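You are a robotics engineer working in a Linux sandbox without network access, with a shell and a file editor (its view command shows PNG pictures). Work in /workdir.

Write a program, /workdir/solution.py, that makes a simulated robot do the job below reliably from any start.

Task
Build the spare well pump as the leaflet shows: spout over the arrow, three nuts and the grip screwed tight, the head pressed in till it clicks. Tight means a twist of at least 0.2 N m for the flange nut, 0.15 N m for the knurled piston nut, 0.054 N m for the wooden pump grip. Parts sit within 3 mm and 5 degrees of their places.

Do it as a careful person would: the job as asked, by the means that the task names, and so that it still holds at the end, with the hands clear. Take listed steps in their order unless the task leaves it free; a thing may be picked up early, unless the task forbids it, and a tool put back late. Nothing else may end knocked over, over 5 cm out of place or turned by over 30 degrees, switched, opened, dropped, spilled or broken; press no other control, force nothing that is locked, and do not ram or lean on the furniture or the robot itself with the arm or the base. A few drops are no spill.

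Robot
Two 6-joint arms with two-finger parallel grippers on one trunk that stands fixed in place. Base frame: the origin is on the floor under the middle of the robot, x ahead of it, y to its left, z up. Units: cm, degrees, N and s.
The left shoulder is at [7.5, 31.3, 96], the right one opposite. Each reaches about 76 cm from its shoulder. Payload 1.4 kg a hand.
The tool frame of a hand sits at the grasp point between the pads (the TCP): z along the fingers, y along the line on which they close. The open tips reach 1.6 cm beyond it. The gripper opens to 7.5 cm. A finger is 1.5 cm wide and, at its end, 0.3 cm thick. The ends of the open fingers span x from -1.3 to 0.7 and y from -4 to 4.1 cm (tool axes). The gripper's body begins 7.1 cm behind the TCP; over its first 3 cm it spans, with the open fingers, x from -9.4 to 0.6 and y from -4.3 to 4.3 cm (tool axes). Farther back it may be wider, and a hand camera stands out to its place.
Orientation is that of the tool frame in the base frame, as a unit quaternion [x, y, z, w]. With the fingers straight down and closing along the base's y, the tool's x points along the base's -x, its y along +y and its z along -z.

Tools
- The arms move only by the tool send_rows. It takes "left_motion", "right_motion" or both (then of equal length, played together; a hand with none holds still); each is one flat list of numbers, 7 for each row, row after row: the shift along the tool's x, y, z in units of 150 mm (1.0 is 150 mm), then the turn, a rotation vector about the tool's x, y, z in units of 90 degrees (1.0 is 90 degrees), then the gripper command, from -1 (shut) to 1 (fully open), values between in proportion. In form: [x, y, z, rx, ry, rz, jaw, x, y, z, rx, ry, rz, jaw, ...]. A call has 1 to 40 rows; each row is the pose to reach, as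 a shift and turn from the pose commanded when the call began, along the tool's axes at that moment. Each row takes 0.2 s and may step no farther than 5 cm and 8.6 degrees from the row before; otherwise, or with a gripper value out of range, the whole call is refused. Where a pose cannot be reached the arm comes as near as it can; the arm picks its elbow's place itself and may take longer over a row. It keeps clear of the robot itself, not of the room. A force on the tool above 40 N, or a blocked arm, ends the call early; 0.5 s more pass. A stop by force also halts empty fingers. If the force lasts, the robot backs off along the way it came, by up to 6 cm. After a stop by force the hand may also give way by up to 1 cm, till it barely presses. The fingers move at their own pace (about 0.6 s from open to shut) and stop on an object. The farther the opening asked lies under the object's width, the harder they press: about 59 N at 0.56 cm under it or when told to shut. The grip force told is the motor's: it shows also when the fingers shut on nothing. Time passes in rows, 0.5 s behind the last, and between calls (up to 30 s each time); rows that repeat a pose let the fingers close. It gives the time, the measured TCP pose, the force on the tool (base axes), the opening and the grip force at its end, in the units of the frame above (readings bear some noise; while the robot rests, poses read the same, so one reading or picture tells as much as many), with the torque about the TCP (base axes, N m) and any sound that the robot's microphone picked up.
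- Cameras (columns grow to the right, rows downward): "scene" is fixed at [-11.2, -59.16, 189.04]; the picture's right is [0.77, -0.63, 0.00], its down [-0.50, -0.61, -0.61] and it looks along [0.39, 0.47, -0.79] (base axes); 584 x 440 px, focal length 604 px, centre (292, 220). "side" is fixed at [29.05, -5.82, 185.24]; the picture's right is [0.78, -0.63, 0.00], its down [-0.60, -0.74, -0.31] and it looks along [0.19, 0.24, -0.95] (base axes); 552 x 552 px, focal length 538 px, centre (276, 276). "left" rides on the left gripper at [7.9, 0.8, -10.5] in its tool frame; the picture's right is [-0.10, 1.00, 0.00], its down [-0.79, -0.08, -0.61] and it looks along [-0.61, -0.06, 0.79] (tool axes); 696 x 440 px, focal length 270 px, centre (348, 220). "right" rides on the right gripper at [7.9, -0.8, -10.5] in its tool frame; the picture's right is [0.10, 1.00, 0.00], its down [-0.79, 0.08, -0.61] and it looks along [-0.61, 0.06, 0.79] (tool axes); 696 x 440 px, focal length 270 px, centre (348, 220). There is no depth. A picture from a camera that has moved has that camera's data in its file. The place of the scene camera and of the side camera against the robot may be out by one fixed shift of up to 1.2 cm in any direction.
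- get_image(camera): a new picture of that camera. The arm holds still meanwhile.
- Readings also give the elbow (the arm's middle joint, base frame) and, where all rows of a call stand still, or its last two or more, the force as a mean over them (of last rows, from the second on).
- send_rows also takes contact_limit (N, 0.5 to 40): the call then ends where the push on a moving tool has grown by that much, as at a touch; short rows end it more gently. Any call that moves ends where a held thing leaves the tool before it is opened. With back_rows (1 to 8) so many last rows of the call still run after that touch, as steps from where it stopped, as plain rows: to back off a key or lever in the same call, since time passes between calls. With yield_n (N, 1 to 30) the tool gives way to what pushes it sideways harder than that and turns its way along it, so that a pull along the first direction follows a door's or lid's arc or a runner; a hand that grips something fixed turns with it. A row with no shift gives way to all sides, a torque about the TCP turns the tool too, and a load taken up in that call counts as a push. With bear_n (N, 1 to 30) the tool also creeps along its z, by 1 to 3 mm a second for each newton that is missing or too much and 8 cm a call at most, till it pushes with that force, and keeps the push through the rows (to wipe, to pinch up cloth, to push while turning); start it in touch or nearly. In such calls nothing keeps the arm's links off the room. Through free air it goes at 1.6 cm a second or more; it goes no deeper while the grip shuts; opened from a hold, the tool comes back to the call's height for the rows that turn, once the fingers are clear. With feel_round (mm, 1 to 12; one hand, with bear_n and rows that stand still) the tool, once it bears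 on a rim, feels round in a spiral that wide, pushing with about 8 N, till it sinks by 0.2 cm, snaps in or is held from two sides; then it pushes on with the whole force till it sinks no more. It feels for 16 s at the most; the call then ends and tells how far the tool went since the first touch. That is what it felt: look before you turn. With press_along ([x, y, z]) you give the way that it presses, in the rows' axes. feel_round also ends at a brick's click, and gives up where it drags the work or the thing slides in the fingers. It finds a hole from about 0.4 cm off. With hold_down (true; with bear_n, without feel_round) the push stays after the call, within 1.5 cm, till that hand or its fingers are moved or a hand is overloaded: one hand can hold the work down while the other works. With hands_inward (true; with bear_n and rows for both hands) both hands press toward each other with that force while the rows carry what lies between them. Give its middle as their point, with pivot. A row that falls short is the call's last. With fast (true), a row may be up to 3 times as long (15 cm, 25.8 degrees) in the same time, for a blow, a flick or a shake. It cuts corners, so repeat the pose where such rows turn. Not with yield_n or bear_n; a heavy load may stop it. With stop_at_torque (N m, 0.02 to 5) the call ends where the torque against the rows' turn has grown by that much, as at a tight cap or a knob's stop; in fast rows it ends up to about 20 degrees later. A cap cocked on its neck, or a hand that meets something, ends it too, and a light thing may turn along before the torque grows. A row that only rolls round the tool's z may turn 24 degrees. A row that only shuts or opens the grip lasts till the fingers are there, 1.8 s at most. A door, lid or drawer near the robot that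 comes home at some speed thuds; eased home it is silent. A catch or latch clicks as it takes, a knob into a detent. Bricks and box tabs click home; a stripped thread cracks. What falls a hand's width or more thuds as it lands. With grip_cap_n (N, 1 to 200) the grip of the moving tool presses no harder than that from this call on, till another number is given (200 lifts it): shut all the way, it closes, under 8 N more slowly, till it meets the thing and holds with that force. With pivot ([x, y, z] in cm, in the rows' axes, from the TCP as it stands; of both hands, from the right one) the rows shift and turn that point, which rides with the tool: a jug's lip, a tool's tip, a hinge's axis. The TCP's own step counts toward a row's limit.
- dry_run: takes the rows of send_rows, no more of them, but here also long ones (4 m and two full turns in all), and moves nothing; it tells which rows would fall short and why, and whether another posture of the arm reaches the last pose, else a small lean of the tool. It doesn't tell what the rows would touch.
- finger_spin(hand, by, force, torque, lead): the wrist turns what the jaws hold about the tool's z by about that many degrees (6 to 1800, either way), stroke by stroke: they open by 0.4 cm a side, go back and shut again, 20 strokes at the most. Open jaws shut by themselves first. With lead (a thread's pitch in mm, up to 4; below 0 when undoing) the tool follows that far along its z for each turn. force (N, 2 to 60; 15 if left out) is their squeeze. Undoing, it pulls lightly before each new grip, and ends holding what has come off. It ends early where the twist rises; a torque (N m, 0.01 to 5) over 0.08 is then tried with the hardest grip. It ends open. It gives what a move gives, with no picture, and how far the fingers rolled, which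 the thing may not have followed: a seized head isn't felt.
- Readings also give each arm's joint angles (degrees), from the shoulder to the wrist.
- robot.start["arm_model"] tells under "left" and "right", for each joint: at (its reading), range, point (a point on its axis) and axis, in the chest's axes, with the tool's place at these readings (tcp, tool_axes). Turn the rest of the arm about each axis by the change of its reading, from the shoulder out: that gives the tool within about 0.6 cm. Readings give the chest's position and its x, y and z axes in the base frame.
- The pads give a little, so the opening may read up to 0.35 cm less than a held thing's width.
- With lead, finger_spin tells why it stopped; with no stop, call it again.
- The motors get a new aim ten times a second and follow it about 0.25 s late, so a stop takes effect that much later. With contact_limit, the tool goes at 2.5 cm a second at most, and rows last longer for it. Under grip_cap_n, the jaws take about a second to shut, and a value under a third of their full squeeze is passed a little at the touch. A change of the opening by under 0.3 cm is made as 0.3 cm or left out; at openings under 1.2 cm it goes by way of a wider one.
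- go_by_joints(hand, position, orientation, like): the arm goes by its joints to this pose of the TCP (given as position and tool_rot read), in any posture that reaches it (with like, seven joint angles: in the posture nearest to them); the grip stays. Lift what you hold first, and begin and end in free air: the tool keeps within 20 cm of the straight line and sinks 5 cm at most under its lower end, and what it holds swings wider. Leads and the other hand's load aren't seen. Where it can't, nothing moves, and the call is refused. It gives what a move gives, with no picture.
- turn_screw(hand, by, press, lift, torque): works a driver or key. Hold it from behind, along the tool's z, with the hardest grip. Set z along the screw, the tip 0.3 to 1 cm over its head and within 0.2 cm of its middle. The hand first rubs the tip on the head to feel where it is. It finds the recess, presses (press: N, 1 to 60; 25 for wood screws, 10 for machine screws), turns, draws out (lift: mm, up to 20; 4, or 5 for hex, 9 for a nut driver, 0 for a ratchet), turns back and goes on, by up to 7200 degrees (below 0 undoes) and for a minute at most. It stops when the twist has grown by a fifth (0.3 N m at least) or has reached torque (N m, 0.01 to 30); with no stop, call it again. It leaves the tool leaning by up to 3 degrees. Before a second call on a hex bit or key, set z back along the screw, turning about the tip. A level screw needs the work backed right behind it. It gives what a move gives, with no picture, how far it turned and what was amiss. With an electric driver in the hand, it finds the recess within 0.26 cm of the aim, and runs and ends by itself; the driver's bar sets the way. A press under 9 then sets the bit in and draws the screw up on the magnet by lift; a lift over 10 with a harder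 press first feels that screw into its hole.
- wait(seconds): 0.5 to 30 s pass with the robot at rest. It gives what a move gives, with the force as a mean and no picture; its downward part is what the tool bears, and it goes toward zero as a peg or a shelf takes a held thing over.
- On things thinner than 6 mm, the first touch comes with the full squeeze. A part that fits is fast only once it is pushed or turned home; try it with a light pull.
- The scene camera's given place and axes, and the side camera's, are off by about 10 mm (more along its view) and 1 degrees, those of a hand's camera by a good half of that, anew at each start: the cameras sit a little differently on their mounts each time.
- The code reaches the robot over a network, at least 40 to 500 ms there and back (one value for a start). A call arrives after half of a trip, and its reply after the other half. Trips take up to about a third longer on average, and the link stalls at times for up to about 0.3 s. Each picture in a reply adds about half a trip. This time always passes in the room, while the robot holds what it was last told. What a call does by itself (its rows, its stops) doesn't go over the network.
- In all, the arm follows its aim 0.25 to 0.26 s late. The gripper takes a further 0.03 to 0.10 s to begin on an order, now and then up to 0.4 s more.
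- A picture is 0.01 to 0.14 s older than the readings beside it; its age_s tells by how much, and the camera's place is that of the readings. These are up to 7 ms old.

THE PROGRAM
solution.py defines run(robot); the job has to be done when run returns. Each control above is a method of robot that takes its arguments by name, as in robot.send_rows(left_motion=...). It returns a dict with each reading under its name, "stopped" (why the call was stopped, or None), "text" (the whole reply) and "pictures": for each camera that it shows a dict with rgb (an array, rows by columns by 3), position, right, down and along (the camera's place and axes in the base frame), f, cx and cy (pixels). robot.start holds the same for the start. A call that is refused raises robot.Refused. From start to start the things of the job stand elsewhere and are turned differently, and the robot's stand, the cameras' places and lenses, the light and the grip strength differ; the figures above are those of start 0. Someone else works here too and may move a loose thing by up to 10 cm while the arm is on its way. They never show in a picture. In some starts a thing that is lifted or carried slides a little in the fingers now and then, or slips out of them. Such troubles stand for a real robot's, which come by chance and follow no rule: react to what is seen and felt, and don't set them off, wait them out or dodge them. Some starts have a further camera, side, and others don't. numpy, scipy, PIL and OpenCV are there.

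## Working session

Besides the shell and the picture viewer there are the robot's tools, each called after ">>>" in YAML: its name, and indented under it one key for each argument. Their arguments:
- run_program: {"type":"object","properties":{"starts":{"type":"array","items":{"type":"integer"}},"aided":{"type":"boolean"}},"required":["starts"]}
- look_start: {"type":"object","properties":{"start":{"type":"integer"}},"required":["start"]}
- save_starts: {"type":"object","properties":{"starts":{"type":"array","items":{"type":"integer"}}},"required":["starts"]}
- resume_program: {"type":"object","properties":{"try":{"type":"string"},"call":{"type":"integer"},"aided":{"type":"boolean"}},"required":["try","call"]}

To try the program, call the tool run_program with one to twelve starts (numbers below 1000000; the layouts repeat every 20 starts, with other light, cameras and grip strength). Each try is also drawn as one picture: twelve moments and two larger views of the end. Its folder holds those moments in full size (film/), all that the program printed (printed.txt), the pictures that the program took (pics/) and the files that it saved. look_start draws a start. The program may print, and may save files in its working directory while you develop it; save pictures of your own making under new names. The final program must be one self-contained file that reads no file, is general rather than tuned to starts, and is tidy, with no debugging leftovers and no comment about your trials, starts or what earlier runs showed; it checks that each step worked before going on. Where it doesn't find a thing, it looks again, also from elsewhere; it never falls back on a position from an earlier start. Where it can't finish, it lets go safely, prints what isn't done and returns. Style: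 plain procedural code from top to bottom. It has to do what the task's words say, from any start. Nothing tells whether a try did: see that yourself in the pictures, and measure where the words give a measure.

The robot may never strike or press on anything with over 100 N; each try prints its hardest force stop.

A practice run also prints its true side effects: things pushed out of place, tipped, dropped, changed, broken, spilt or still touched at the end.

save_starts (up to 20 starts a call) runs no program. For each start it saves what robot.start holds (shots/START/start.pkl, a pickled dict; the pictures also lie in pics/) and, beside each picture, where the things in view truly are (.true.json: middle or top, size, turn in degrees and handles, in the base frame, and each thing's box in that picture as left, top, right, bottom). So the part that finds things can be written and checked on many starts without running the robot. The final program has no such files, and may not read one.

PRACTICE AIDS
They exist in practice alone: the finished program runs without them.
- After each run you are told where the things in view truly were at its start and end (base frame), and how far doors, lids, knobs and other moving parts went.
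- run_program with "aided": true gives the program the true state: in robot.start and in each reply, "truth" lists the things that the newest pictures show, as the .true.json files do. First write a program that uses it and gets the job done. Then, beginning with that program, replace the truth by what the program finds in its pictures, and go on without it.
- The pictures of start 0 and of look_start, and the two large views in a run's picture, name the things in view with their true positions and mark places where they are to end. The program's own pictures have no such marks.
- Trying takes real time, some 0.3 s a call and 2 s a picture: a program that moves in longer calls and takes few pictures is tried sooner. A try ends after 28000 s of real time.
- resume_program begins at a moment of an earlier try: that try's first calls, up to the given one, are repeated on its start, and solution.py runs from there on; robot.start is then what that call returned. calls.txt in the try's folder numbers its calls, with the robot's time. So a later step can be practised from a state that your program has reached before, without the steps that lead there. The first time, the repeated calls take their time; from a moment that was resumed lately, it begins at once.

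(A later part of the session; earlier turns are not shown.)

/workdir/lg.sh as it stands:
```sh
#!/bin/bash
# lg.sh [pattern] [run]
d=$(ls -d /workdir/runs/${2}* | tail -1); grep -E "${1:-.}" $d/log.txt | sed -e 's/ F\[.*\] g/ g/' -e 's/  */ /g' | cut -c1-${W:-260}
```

```bash
cd /workdir && ls && ls src dev runs | head -100 && wc -l src/*.py dev/*.py && W=250 ./lg.sh . 032 | tail -40
```

```text
__pycache__
dev
lg.sh
mk.sh
pics
runs
shots
solution.py
src
start0
v
dev:
armerr.py
armerr2.py
boot.pkl
boot.py
colours.npy
colours.py
dims.pkl
dims.py
e1.py
e2.py
e3.py
e4.py
e5.py
e6.py
e7.py
fitcol.py
fitdims.py
fitfinger.py
geo.py
hook.py
kin.py
lay.py
lens.pkl
lib0.py
mont.py
off.py
sfm.py
t_find.py
t_lens.py
t_q.py
t_stroke.py
t_w.py
x1.py
x2.py
x3.py

runs:
002_start1
003_start1
004_start1
005_start1
006_start1
007_start1
007_start12
007_start7
008_start0
009_start20
009_start22
009_start23
009_start26
009_start27
009_start29
009_start30
009_start33
009_start34
009_start35
009_start37
009_start39
010_start1
011_start1
012_start1
013_start1
014_start1
015_start1
015_start3
016_start1
017_start1
018_start1
019_start1
020_start1
021_start1
022_start1
023_start1
024_start1
025_start1
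026_start1
027_start1
028_start1
029_start1
030_start1
031_start1
032_start1

src:
a_geometry.py
b_shapes.py
c_arm.py
d_estimate.py
e_vision.py
f_find.py
g_plan.py
h_move.py
i_handle.py
j_screw.py
   181 src/a_geometry.py
    73 src/b_shapes.py
    66 src/c_arm.py
   121 src/d_estimate.py
   172 src/e_vision.py
   194 src/f_find.py
    93 src/g_plan.py
   178 src/h_move.py
   203 src/i_handle.py
    41 src/j_screw.py
    41 dev/armerr.py
    23 dev/armerr2.py
    31 dev/boot.py
    44 dev/colours.py
    42 dev/dims.py
    25 dev/e1.py
    24 dev/e2.py
    46 dev/e3.py
    36 dev/e4.py
    29 dev/e5.py
     9 dev/e6.py
    13 dev/e7.py
    18 dev/fitcol.py
    56 dev/fitdims.py
    53 dev/fitfinger.py
   110 dev/geo.py
    71 dev/hook.py
    27 dev/kin.py
    31 dev/lay.py
    69 dev/lib0.py
    24 dev/mont.py
    28 dev/off.py
    78 dev/sfm.py
    28 dev/t_find.py
    13 dev/t_lens.py
     7 dev/t_q.py
    26 dev/t_stroke.py
    10 dev/t_w.py
    16 dev/x1.py
    32 dev/x2.py
    16 dev/x3.py
  2398 total
#264 t366 r n1 (53.97 1.60 98.14 h45.0 p39.2 r3.2) lag[-0.08 -0.02 0.09] [0.1 0. 0.1] g4.29/14.3 
#265 look l dT[ 0.04 0. -0. -0.04 0.09 0.03] boar:327/100 head:217/92 barr:338/99 pist:123/89 seal:133/78 left:264/98 | seal d[ 0.01 -0.03 0.04] off[ 0. -0.04 0.43] tilt0.2
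#266 look r dT[ 0.02 -0.08 0. 0.11 0.07 0. ] boar:347/100 barr:556/88 pist:200/93 seal:334/84 righ:257/96 | seal d[ 0.05 -0.06 -0.02] off[ 0.05 -0.09 0.41] tilt0.1
#267 t367 r n1 (54.03 1.52 98.16 h44.9 p39.1 r3.1) lag[-0.03 -0.1 0.11] [ 0. -0.1 -0. ] g4.29/14.4 
#268 t368 r n1 (53.93 1.58 98.08 h45.0 p39.0 r3.1) lag[-0.11 -0.08 0.06] [-0. -0.1 0.1] g4.29/14.8 
#269 t369 r n1 (53.98 1.62 98.05 h45.0 p39.1 r3.1) lag[-0.08 -0.05 0.02] [-0. -0.2 0. ] g4.29/13.9 
#270 look l dT[ 0.01 -0. -0. -0.01 0.02 -0. ] boar:327/100 head:217/94 barr:338/98 pist:123/89 seal:134/76 left:264/98 | seal d[0.01 0. 0.02] off[0.01 0. 0.32] tilt0.1
#271 look r dT[-0. -0.02 -0. 0.01 0.02 0.04] boar:347/100 barr:553/78 pist:201/77 seal:334/83 righ:257/98 | seal d[ 0.01 -0.02 0. ] off[ 0.02 -0.01 0.32] tilt0.1
#272 t372 r n8 (53.97 1.58 96.79 h44.9 p38.7 r3.3) lag[-0.1 -0.09 -0.18] [-0.2 0.2 0. ] g4.29/15.0 
#273 look l dT[ 0. -0. -0. -0. 0.01 -0.01] boar:327/100 head:217/92 barr:340/97 pist:91/93 seal:134/83 left:264/93 | seal d[-0. -0.01 -0.02] off[-0.03 -0.04 -0.97] tilt1.4
#274 look r dT[ 0.06 -0.03 -0. 0.06 0.16 -0. ] boar:351/100 barr:616/90 pist:151/93 seal:335/76 righ:257/96 | seal d[ 0.03 -0.02 -0.03] off[ 0.01 -0.06 -1. ] tilt0.3
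== sealin call 274 t 372 real 100
#275 t376 r n13 (54.01 1.49 91.85 h44.9 p38.4 r3.3) lag[-0.02 -0.17 0.07] [-0.1 0.3 -0. ] g4.29/14.6 
#276 look l dT[-0. -0. -0. -0. 0.01 -0. ] boar:327/100 head:217/92 barr:246/90 seal:116/77 left:264/84 | seal d[0.02 0.02 0.02] off[ 0.08 -0.07 -5.89] tilt0.8
#277 look r dT[-0.03 0.04 -0.03 0.03 -0.01 0.02] boar:372/100 foot:194/95 barr:899/81 pist:209/96 seal:323/81 nut1:63/88 righ:257/92 | seal d[-0.01 0.04 0.01] off[ 0.05 -0.05 -5.87] tilt0.9
seal on barrel (-0.09 0.21 12.84 tilt0.7@65 yaw-177.2)
#278 t378 r n5 (54.20 1.66 91.42 h44.7 p38.3 r3.2) lag[0.17 0.01 0.41] [ 0.5 -0.5 -0.3] g4.29/14.7 
#279 look l dT[ 0. -0. -0. -0. 0. -0.] boar:327/100 head:217/90 barr:239/93 seal:96/82 left:264/77 | seal d[-0.01 -0.02 0.15] off[ 0.26 0.06 -6.21] tilt3.1
#280 look r dT[-0.08 -0. -0.03 -0.03 -0.16 0.03] boar:378/100 foot:207/98 barr:917/79 seal:309/77 nut1:70/90 righ:257/92 pist:230/50/t100! | seal d[-0.03 -0. 0.02] off[ 0.23 0.07 -6.19] tilt4.4
seal on barrel (-0.27 0.10 12.52 tilt4.5@-138 yaw-177.5)
#281 t380 r n2 (54.27 1.71 91.57 h44.7 p38.7 r3.3) lag[0.21 0.03 0.49] [ 0.7 -0.7 -0.3] g6.08/0.1 {'grip_cap_n': 200} 
#282 t382 r n3 (52.78 -0.20 94.76 h44.5 p38.8 r3.3) lag[ 0.15 -0.03 0.08] [ 0.1 -0.1 -0.2] g6.08/0.1 
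#283 look l dT[-0. -0. -0. -0. 0. -0.] boar:331/100 head:217/89 barr:340/98 pist:157/98 left:264/84 |
#284 look r dT[ 0.09 0.08 0.03 -0.02 0.21 -0.05] boar:397/100 foot:157/97 barr:872/78 pist:234/90 righ:289/95 |
piston on barrel (-0.01 0.16 2.21 tilt0.2@-143 yaw0.0)
 truth {'name': 'pump piston', 'centre': [52.9, 1.8, 87.5], 'yaw': 89.0, 'tilt': 0, 'foot_top_z': [79.3, 95.8]}
 truth {'name': 'leather seal', 'centre': [53.0, 1.9, 81.4], 'yaw': -157.0, 'tilt': 0, 'foot_top_z': [80.7, 82.1]}
== seal call 284 t 382 real 127
#285 t384 r n1 (50.66 -1.40 95.83 h40.8 p40.8 r2.1) lag[ 0.03 0.09 -0.12] [ 0.1 -0.2 0.1] g4.19/0.1 
#286 t386 r n7 (42.95 -14.18 78.22 h90.5 p50.2 r-0.1) lag[0.27 0.17 0.04] [-0.1 -0.1 -0.3] g4.19/0.1 
#287 look r dT[ 0.02 0. -0.07 0. 0.25 0.15] boar:388/100 foot:861/69 barr:240/93 nut2:85/96 knur:238/94 righ:257/100 |
#288 t387 r n2 (42.65 -12.35 76.63 h90.7 p50.5 r0.1) lag[0.04 0.08 0.07] [ 0.5 0.1 -0.2] g4.19/0.0 
#289 look r dT[ 0.02 -0.09 -0.03 0.13 0.12 0.06] boar:318/100 foot:839/67 barr:282/84 knur:201/92 righ:257/97 |
#290 t388 r n1 (42.68 -11.30 75.73 h91.2 p50.2 r-0.3) lag[ 0.09 -0.02 0.14] [ 0.2 -0.3 0.2] g4.19/0.0 
#291 t389 r n1 (42.61 -11.27 75.67 h90.7 p50.1 r0.0) lag[0.05 0. 0.12] [ 0.1 -0.2 -0.1] g4.19/0.0 
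#292 t391 r n3 (42.59 -11.29 75.59 h90.7 p50.1 r0.0) lag[ 0.03 -0.02 0.04] [ 0.1 -0.2 -0.1] g2.42/27.5 {'grip_cap_n': 30} 
#293 t392 r n2 (42.56 -11.24 78.26 h90.7 p49.9 r0.2) lag[ 0. 0.04 -0.27] [-0.1 0.1 0.1] g2.42/26.8 
#294 look r dT[ 0.09 0.03 -0.01 -0.02 0.16 0.12] boar:339/100 foot:1114/74 barr:400/91 nut2:86/97 knur:175/98 righ:127/93 | knurl d[-0.07 0.22 -0.07] off[-11.79 -12.57 -19.94] tilt1.4
#295 t397 r n8 (26.30 -19.58 100.27 h90.5 p49.4 r0.4) lag[-0.03 -0.08 0.16] [-0.7 0.1 -0.1] g2.42/27.3 
#296 t399 r n9 (40.88 -8.02 100.40 h66.2 p50.1 r0.0) lag[-12.84 -9.54 0.16] [ 0.6 1.2 21.4] g0.0/31.4 stopped in row 5 (right hand): the held thing left the tool; the commanded pose is now the measured one ['heard: thud']
```

```bash
cd /workdir && cat src/a_geometry.py src/b_shapes.py src/c_arm.py src/d_estimate.py
```

```text
"""Builds the spare well pump with two arms and their hand cameras.

Lengths are in cm and angles in degrees; poses are 4 x 4 matrices in the base frame.
One Kalman filter holds the errors of both arms and the poses of all parts, and every
picture corrects it by fitting the edges of the parts' shapes.
"""
from types import SimpleNamespace

import cv2
import numpy as np
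from scipy.spatial.transform import Rotation

X, Y, Z = np.eye(3)
TABLE_TOP, BOARD_TOP = 72.0, 73.2
HANDS = ('left', 'right')
SIDE = {'left': 1.0, 'right': -1.0}
OTHER = {'left': 'right', 'right': 'left'}
world = SimpleNamespace()


class Trouble(Exception):
    """A step did not work."""


# ---------------------------------------------------------------- geometry

def unit(v):
    v = np.asarray(v, float)
    return v / np.maximum(norm(v)[..., None], 1e-12)


def norm(v):
    return np.linalg.norm(v, axis=-1)


def wrap(angle):
    return (angle + 180) % 360 - 180


def bearing(v):
    return np.degrees(np.arctan2(v[..., 1], v[..., 0]))


def between(a, b):
    return np.degrees(np.arccos(np.clip(unit(a) @ unit(b), -1, 1)))


def shift(x=0.0, y=0.0, z=0.0):
    T = np.eye(4)
    T[:3, 3] = x, y, z
    return T


def turn(axis, degrees, about=(0.0, 0.0, 0.0)):
    T = np.eye(4)
    T[:3, :3] = cv2.Rodrigues(np.radians(degrees) * np.asarray(axis, float))[0]
    T[:3, 3] = about - T[:3, :3] @ about
    return T


def pose(step):
    """The pose for a shift and a rotation vector."""
    return shift(*step[:3]) @ turn(step[3:], 1.0)


def step_of(T):
    return np.r_[T[:3, 3], Rotation.from_matrix(T[:3, :3]).as_rotvec(degrees=True)]


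def inverse(T):
    return np.linalg.inv(T)


def apply(T, points):
    return np.asarray(points, float) @ T[:3, :3].T + T[:3, 3]


def glide(start, end, step=3.0, angle=7.0):
    """Evenly spaced poses on the straight way from start to end."""
    whole = step_of(inverse(start) @ end)
    count = int(np.ceil(max(norm(whole[:3]) / step, norm(whole[3:]) / angle, 1)))
    return [start @ pose(whole * i / count) for i in range(1, count + 1)]


def twists(T):
    """Maps a small step in the frame T to a twist about the base frame's origin."""
    A = np.zeros((6, 6))
    A[:3, :3] = T[:3, :3]
    A[3:, 3:] = np.radians(T[:3, :3])
    A[:3, 3:] = np.cross(T[:3, 3], A[3:, 3:].T).T
    return A


def circle(radius, z, x=0.0, y=0.0, corners=36):
    a = np.arange(corners) * 2 * np.pi / corners
    return np.c_[x + radius * np.cos(a), y + radius * np.sin(a), np.full(corners, float(z))]


def level(points, z):
    return np.c_[np.array(points, float), np.full(len(points), float(z))]


def rectangle(x0, x1, y0, y1):
    return [(x1, y0), (x1, y1), (x0, y1), (x0, y0)]


def loft(low, high, colour, frame=np.eye(4), rims=(True, True)):
    """A convex solid between two outlines, with the edges that a camera can see on it."""
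    low, high = apply(frame, low), apply(frame, high)
    after = np.roll(np.arange(len(low)), -1)
    sides = unit(np.cross(low[after] + high[after] - low - high, high + high[after] - low - low[after]))
    up = np.tile(frame[:3, 2], (len(low), 1))
    corners = np.vstack([low, high])
    normals = np.vstack([sides, -up[:1], up[:1]])
    edges = [(low[after], high[after], sides, sides[after], (sides * sides[after]).sum(1) < 0.9)]
    edges += [(rim, rim[after], sides, face, np.ones(len(rim), bool))
              for rim, face, seen in ((low, -up, rims[0]), (high, up, rims[1])) if seen]
    return SimpleNamespace(normals=normals, offsets=(normals @ corners.T).max(1), corners=corners, colour=colour,
                           middle=corners.mean(0), radius=norm(corners - corners.mean(0)).max(),
                           edges=[np.concatenate(column) for column in zip(*edges)])


def tube(radius, z0, z1, colour, x=0.0, y=0.0, **more):
    return loft(circle(radius, z0, x, y), circle(radius, z1, x, y), colour, **more)


def slab(outline, z0, z1, colour, **more):
    return loft(level(outline, z0), level(outline, z1), colour, **more)


def mark(outline, facing=1.0):
    """The rim of a hole or of a painted sign on a level face."""
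    face = np.tile(Z * facing, (len(outline), 1))
    return SimpleNamespace(normals=None, colour=-1,
                           edges=[outline, np.roll(outline, -1, 0), face, face, np.ones(len(outline), bool)])


def shape(pieces, spacing):
    """Joins solids and marks, and sets points along all their edges."""
    columns = []
    for piece in pieces:
        a, b, face1, face2, sharp = piece.edges
        count = np.ceil(norm(b - a) / spacing - 0.013).astype(int).clip(1)
        i = np.repeat(np.arange(len(a)), count)
        t = (np.arange(len(i)) - np.repeat(np.cumsum(count) - count, count) + 0.5) / count[i]
        columns.append((a[i] + (b - a)[i] * t[:, None], (b - a)[i] / count[i, None], face1[i], face2[i], sharp[i],
                        np.full(len(i), piece.colour)))
    at, along, face1, face2, sharp, colour = map(np.concatenate, zip(*columns))
    return SimpleNamespace(at=at, along=along, face1=face1, face2=face2, sharp=sharp, colour=colour,
                           solids=[piece for piece in pieces if piece.normals is not None])


def hidden(eye, points, bodies):
    """Tells for each point whether one of the (shape, pose) bodies lies between it and the eye."""
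    result = np.zeros(len(points), bool)
    for body, T in bodies:
        back = inverse(T)
        start = apply(back, eye)
        ways = apply(back, points) - start
        rays = unit(ways)
        for solid in body.solids:
            middle = solid.middle - start
            near = np.nonzero(~result & (middle @ middle - (rays @ middle) ** 2 < solid.radius ** 2))[0]
            if len(near):
                slope = ways[near] @ solid.normals.T
                t = (solid.offsets - 0.03 - solid.normals @ start) / np.where(np.abs(slope) < 1e-9, 1e-9, slope)
                result[near] = np.where(slope < 0, t, 0).max(1) < np.where(slope >= 0, t, 1).min(1).clip(max=1)
    return result


def distance(points, bodies, limit=3.0):
    """How far each point is from the nearest body, up to a limit; below zero inside of one."""
    result = np.full(len(points), limit)
    for body, T in bodies:
        for solid in body.solids:
            away = points - apply(T, solid.middle)
            near = np.nonzero(np.einsum('ij,ij->i', away, away) < (solid.radius + limit) ** 2)[0]
            if len(near):
                local = (points[near] - T[:3, 3]) @ T[:3, :3]
                result[near] = np.minimum(result[near], (local @ solid.normals.T - solid.offsets).max(1))
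    return result

# ---------------------------------------------------------------- the shapes of the parts and of the hand

WOOD, DARK, BLUE, BRASS, LEATHER, HANDLE, TABLE, STEEL = range(8)
STUD_Y, STUD_TOP, FLANGE_TOP, BARREL_HEIGHT, ROD_TOP = 6.6, 6.4, 3.5, 12.45, 16.5
ALONG_X, ALONG_Y = turn(Y, 90), turn(X, -90)
OPEN = 7.5


def flange_outline():
    a = np.linspace(-1.32, 1.32, 11)
    end = np.c_[-1.28 * np.sin(a), STUD_Y + 1.28 * np.cos(a)]
    return np.vstack([(3.08, 0), end, (-3.08, 0), -end])


def gasket_shape(squash):
    """The rubber gasket, narrowed to some share of its width as it is between the fingers."""
    scale = (squash, 1, 1)
    holes = [circle(1.9, 0.3)] + [circle(0.54, 0.3, y=y, corners=16) for y in (STUD_Y, -STUD_Y)]
    return shape([slab(flange_outline() * scale[:2], 0, 0.3, DARK)] + [mark(hole * scale) for hole in holes], 0.3)


SHAPES = {
    'board': shape([slab(rectangle(-15.9, 15.9, -41.9, 41.9), -1.2, 0, WOOD, rims=(False, True))], 1.0),
    'foot': shape([slab(rectangle(-6.12, 6.12, -9.95, 9.95), 0, 1.42, DARK),
                   slab(flange_outline(), 1.42, FLANGE_TOP, DARK),
                   tube(0.36, FLANGE_TOP, STUD_TOP - 0.05, STEEL, y=STUD_Y),
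                   tube(0.36, FLANGE_TOP, STUD_TOP - 0.05, STEEL, y=-STUD_Y),
                   tube(0.92, -7.5, -2.5, DARK, x=-2.5, frame=ALONG_X, rims=(True, False)),
                   mark(circle(1.05, FLANGE_TOP)), mark(level([(3.43, 1.28), (3.43, -1.28), (5.5, 0)], 1.42))], 0.3),
    'gasket': gasket_shape(1.0),
    'barrel': shape([slab(flange_outline(), 0, 0.74, BLUE), tube(2.78, 0.74, BARREL_HEIGHT, BLUE),
                     tube(0.92, 2.3, 6.2, BLUE, x=-9.55, frame=ALONG_X, rims=(False, False)),
                     tube(0.92, 7.18, 9.4, BLUE, x=7.13, rims=(True, False)),
                     mark(circle(2.22, BARREL_HEIGHT)), mark(circle(0.51, 0.74, y=STUD_Y, corners=16)),
                     mark(circle(0.51, 0.74, y=-STUD_Y, corners=16))], 0.3),
    'poppet': shape([tube(0.87, 0, 1.54, BRASS, rims=(True, False)), tube(1.52, 1.54, 1.94, BRASS),
                     tube(0.63, 1.94, 3.23, BRASS)], 0.2),
    'nut': shape([tube(0.79, 0, 0.5, DARK, rims=(True, False)), tube(1.31, 0.5, 1.57, DARK),
                  mark(circle(0.4, 1.57, corners=16))], 0.2),
    'piston': shape([tube(2.03, 0, 1.39, BRASS), tube(0.39, 1.39, ROD_TOP - 0.05, STEEL)], 0.3),
    'seal': shape([tube(2.12, 0, 1.35, LEATHER)], 0.2),
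    'knurl': shape([tube(1.19, 0, 2.58, BRASS), mark(circle(0.39, 2.58, corners=16)),
                    mark(circle(0.39, 0, corners=16), -1)], 0.2),
    'head': shape([tube(2.1, 0, 0.78, BLUE, rims=(True, False)), tube(2.88, 0.78, 1.5, BLUE),
                   tube(1.03, 1.5, 2.73, BRASS), mark(circle(0.43, 2.73, corners=16))], 0.2),
    'grip': shape([tube(0.86, 0, 1.8, STEEL, rims=(True, False)),
                   tube(1.08, -4.43, 4.43, HANDLE, y=-2.77, frame=ALONG_Y)], 0.2),
}
SHAPES['nut1'] = SHAPES['nut2'] = SHAPES['nut']
PARTS = ('foot', 'gasket', 'barrel', 'poppet', 'nut1', 'nut2', 'piston', 'seal', 'knurl', 'head', 'grip')

# Cuts through a finger: z, x of its back and of its front, y of its inner and of its outer face.
FINGER_CUTS = ((-6.1, -7.5, 0.92, 0.15, 2.3), (-4.66, -5.57, 0.91, 0.15, 2.0), (-2.98, -3.92, 0.92, 0.06, 1.29),
               (-1.32, -2.76, 0.89, 0.02, 0.61), (1.24, -0.56, 0.87, -0.04, 0.16), (1.6, -0.26, 0.69, 0.0, 0.16))


def finger_shape(side, cuts):
    outlines = [level(rectangle(back, front, *sorted((side * inner, side * outer))), z)
                for z, back, front, inner, outer in cuts]
    return shape([loft(low, high, DARK, rims=(False, high is outlines[-1]))
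                  for low, high in zip(outlines, outlines[1:])], 0.25)


FINGERS = {side: finger_shape(side, FINGER_CUTS) for side in (1, -1)}
CARRIAGE = shape([slab(rectangle(-9.4, 0.9, -3.6, 3.6), -10, -5.9, DARK)], 5.0)


def hand_bodies(T, gap):
    """The two fingers and their carriages."""
    return [(body, T @ shift(y=side * (gap / 2 + out))) for side in (1, -1)
            for body, out in ((FINGERS[side], 0), (CARRIAGE, -0.6))]


# ---------------------------------------------------------------- the arm

LINKS = (((0, 0, 0), 2, 0), ((2, 0, 0), 1, 0), ((0, 0, 26.4), 1, -90), ((24.5, 0, 6), 1, -90),
         ((0, 0, -7.4), 0, 0), ((0, 0, 0), 2, 0))
WRIST = np.array([-4.4, 0, -16.63])
WRIST_TO_TOOL = shift(*WRIST) @ turn(Y, 180)
MASSES = (0.0, 1.4, 1.0, 0.45, 0.4, 0.8)
LENS = {hand: shift(7.9, 0.8 * s, -10.5) @ turn(Z, 90 + 5.61 * s) @ turn(X, -37.75) for hand, s in SIDE.items()}


def shoulder(hand):
    return np.array([6.0, 30 * SIDE[hand], 96.0])


def chain(hand, angles):
    """The tool's pose, each joint's twist per degree, and the torque that gravity puts on each joint."""
    T, points, axes = shift(*shoulder(hand)), [], []
    for (offset, axis, zero), angle in zip(LINKS, angles):
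        T = T @ shift(*offset) @ turn(np.eye(3)[axis], angle + zero)
        points.append(T[:3, 3])
        axes.append(T[:3, axis])
    T, points, axes = T @ WRIST_TO_TOOL, np.array(points), np.array(axes)
    centres = np.vstack([(points[:5] + points[1:]) / 2, apply(T, (-4, 0, -9))])
    moments = np.cross(centres[None] - points[:, None], -0.0981 * Z) * np.triu(np.ones((6, 1)) * MASSES)[..., None]
    return T, np.radians(np.c_[np.cross(points, axes), axes].T), (moments.sum(1) * axes).sum(1)


def joints(hand, T):
    """Joint angles for one tool pose or many, and by how many degrees they stay inside their ranges."""
    R = T[..., :3, :3]
    wrist = T[..., :3, 3] + R @ WRIST - shoulder(hand)
    base = np.arctan2(wrist[..., 1], wrist[..., 0])
    c, s = np.cos(base)[..., None], np.sin(base)[..., None]
    out, across, up = c * R[..., 0, :] + s * R[..., 1, :], c * R[..., 1, :] - s * R[..., 0, :], R[..., 2, :]
    tilt = np.arctan2(out[..., 2], up[..., 2]) % (2 * np.pi)
    swing = np.arcsin(across[..., 2].clip(-1, 1))
    c, s = -np.cos(tilt), -np.sin(tilt)
    roll = np.arctan2(-np.cos(swing) * across[..., 0] - np.sin(swing) * (s * out[..., 0] + c * up[..., 0]),
                      s * up[..., 0] - c * out[..., 0])
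    r = np.hypot(wrist[..., 0], wrist[..., 1]) - 2 - 7.4 * np.sin(tilt)
    h = wrist[..., 2] - 7.4 * np.cos(tilt)
    span = np.hypot(r, h)
    bend = np.arccos(((span ** 2 - 26.4 ** 2 - 25.224 ** 2) / (2 * 26.4 * 25.224)).clip(-1, 1))
    lift = np.arctan2(r, h) - np.arctan2(25.224 * np.sin(bend), 26.4 + 25.224 * np.cos(bend))
    elbow = bend + np.radians(13.76)
    q = np.degrees(np.stack([base, lift, elbow, tilt - lift - elbow, swing, roll], -1))
    room = np.min(np.array([110, 88, 160, 88, 88, 118]) - np.abs(q), -1)
    return q, np.minimum(room, 5 * (51.3 - span))


def forearm(hand, T):
    """For many tool poses, points along the forearm and the wrist."""
    base, lift, elbow, wrist = np.radians(joints(hand, T)[0].T[:4])
    out = np.c_[np.cos(base), np.sin(base), 0 * base]
    bend = shoulder(hand) + out * (2 + 26.4 * np.sin(lift))[:, None] + Z * 26.4 * np.cos(lift)[:, None]
    centre = T[:, :3, 3] + T[:, :3, :3] @ WRIST
    tilt = (lift + elbow + wrist)[:, None]
    joint = centre - 7.4 * (out * np.sin(tilt) + Z * np.cos(tilt))
    return np.stack([joint + share * (bend - joint) for share in (0, 0.25, 0.5, 0.75, 1)], 1)


def aim(point, heading, pitch):
    """A tool pose with level jaws; its fingers lean from straight down by pitch, toward heading."""
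    return shift(*point) @ turn(Z, heading) @ turn(Y, 180 - pitch)


# ---------------------------------------------------------------- the filter

FRAMES = ('left lens', 'right lens', 'board') + PARTS
# An arm's unknowns: joint offsets, play that changes as it moves, bending per N m, and the shift of its base.
ARM_GUESS = np.r_[np.zeros(12), 0, 0.04, 0.08, 0.25, 0.3, 0, np.zeros(3)]
PLAY = np.array([0.04, 0.04, 0.06, 0.12, 0.12, 0.2])
ARM_DOUBT = np.r_[0.5, 0.5, 0.5, 3, 3, 3, PLAY, 0.001, 0.03, 0.04, 0.15, 0.15, 0.15, 1, 1, 1]
SLOTS = {hand: slice(21 * i, 21 * i + 21) for i, hand in enumerate(HANDS)}
SLOTS.update({name: slice(42 + 6 * i, 48 + 6 * i) for i, name in enumerate(FRAMES)})
UNKNOWNS = 42 + 6 * len(FRAMES)


def start_filter(start):
    world.doubt = np.diag(np.r_[ARM_DOUBT, ARM_DOUBT, np.ones(UNKNOWNS - 42)] ** 2)
    world.errors = {hand: ARM_GUESS.copy() for hand in HANDS}
    world.frames, world.read, world.gap, world.wood, world.covered = {}, {}, {}, {}, set()
    world.scores = {}
    for hand in HANDS:
        world.read[hand], world.gap[hand] = read_pose(start, hand), start[hand + '_finger_gap']
        set_frame(hand + ' lens', hand, LENS[hand], (0.45, 0.45, 0.9, 0.5, 0.5, 0.5))


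def read_pose(reply, hand):
    T = shift(*reply[hand + '_position'])
    T[:3, :3] = Rotation.from_quat(reply[hand + '_tool_rot']).as_matrix()
    return T


def note_pose(hand, read):
    """Takes in a hand's new reading; the farther it went, the less is known of the play in its joints."""
    moved = step_of(inverse(world.read[hand]) @ read)
    keep = np.exp(-(norm(moved[:3]) + norm(moved[3:]) / 3) / 25)
    play = np.arange(6, 12) + SLOTS[hand].start
    world.errors[hand][6:12] *= keep
    world.doubt[play] *= keep
    world.doubt[:, play] *= keep
    world.doubt[play, play] += (1 - keep ** 2) * PLAY ** 2
    world.read[hand] = read


def true_tool(hand, read, errors):
    q = joints(hand, read)[0]
    ideal, _, torque = chain(hand, q)
    T, axes, _ = chain(hand, q + errors[:6] + errors[6:12] + errors[12:18] * torque)
    return shift(*errors[18:]) @ T @ inverse(ideal) @ read, np.c_[axes, axes, axes * torque, np.eye(6, 3)]


def reading_for(hand, T):
    """The pose that the arm has to read so that its tool truly is at T."""
    errors = world.errors[hand]
    T = shift(*-errors[18:]) @ T
    q = joints(hand, T)[0]
    ideal, _, torque = chain(hand, q)
    return chain(hand, q - errors[:6] - errors[6:12] - errors[12:18] * torque)[0] @ inverse(ideal) @ T


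def locate(name, change=np.zeros(UNKNOWNS), known=None):
    """A frame's pose after a change of the unknowns, and its twist per unit of each unknown."""
    known = {} if known is None else known
    if name not in known:
        if name is None:
            T, J = np.eye(4), np.zeros((6, UNKNOWNS))
        elif name in HANDS:
            J = np.zeros((6, UNKNOWNS))
            T, J[:, SLOTS[name]] = true_tool(name, world.read[name], world.errors[name] + change[SLOTS[name]])
        else:
            T, J = locate(world.frames[name].parent, change, known)
            T, J = T @ world.frames[name].T @ pose(change[SLOTS[name]]), J.copy()
            J[:, SLOTS[name]] = twists(T)
        known[name] = T, J
    return known[name]


def where(name):
    return locate(name)[0]


def set_frame(name, parent, T, doubt):
    world.frames[name] = SimpleNamespace(parent=parent, T=T)
    world.doubt[SLOTS[name]] = 0
    world.doubt[:, SLOTS[name]] = 0
    loosen(name, doubt)


def loosen(name, doubt, axes=None):
    """Allows that a thing has moved a little along and about its own axes, or the given ones."""
    spread = np.diag(doubt) if axes is None else np.linalg.solve(twists(where(name)), twists(axes)) * doubt
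    world.doubt[SLOTS[name], SLOTS[name]] += spread @ spread.T


def attach(name, parent):
    """Lets a thing ride with another parent from now on."""
    (T, J), (P, K) = locate(name), locate(parent)
    F = np.eye(UNKNOWNS)
    F[SLOTS[name]] = np.linalg.solve(twists(T), J - K)
    world.doubt = F @ world.doubt @ F.T
    world.frames[name] = SimpleNamespace(parent=parent, T=inverse(P) @ T)


def commit(change, information):
    world.doubt = np.linalg.solve(np.eye(UNKNOWNS) + world.doubt @ information, world.doubt)
    world.doubt = (world.doubt + world.doubt.T) / 2
    for hand in HANDS:
        world.errors[hand] += change[SLOTS[hand]]
    for name, frame in world.frames.items():
        frame.T = frame.T @ pose(change[SLOTS[name]])


def learn(rows, misses, doubts):
    """Takes in measurements other than pictures: rows of a Jacobian, each with its miss and its doubt."""
    rows = np.array(rows) / np.array(doubts)[:, None]
    information = rows.T @ rows
    pull = rows.T @ (np.array(misses) / doubts)
    commit(np.linalg.solve(np.eye(UNKNOWNS) + world.doubt @ information, world.doubt @ pull), information)


def point_rows(name, point, other):
    """How a point that rides with one frame moves against another frame, per unit of each unknown."""
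    return np.c_[np.eye(3), np.cross(point, np.eye(3)).T * -1] @ (locate(name)[1] - locate(other)[1])
```

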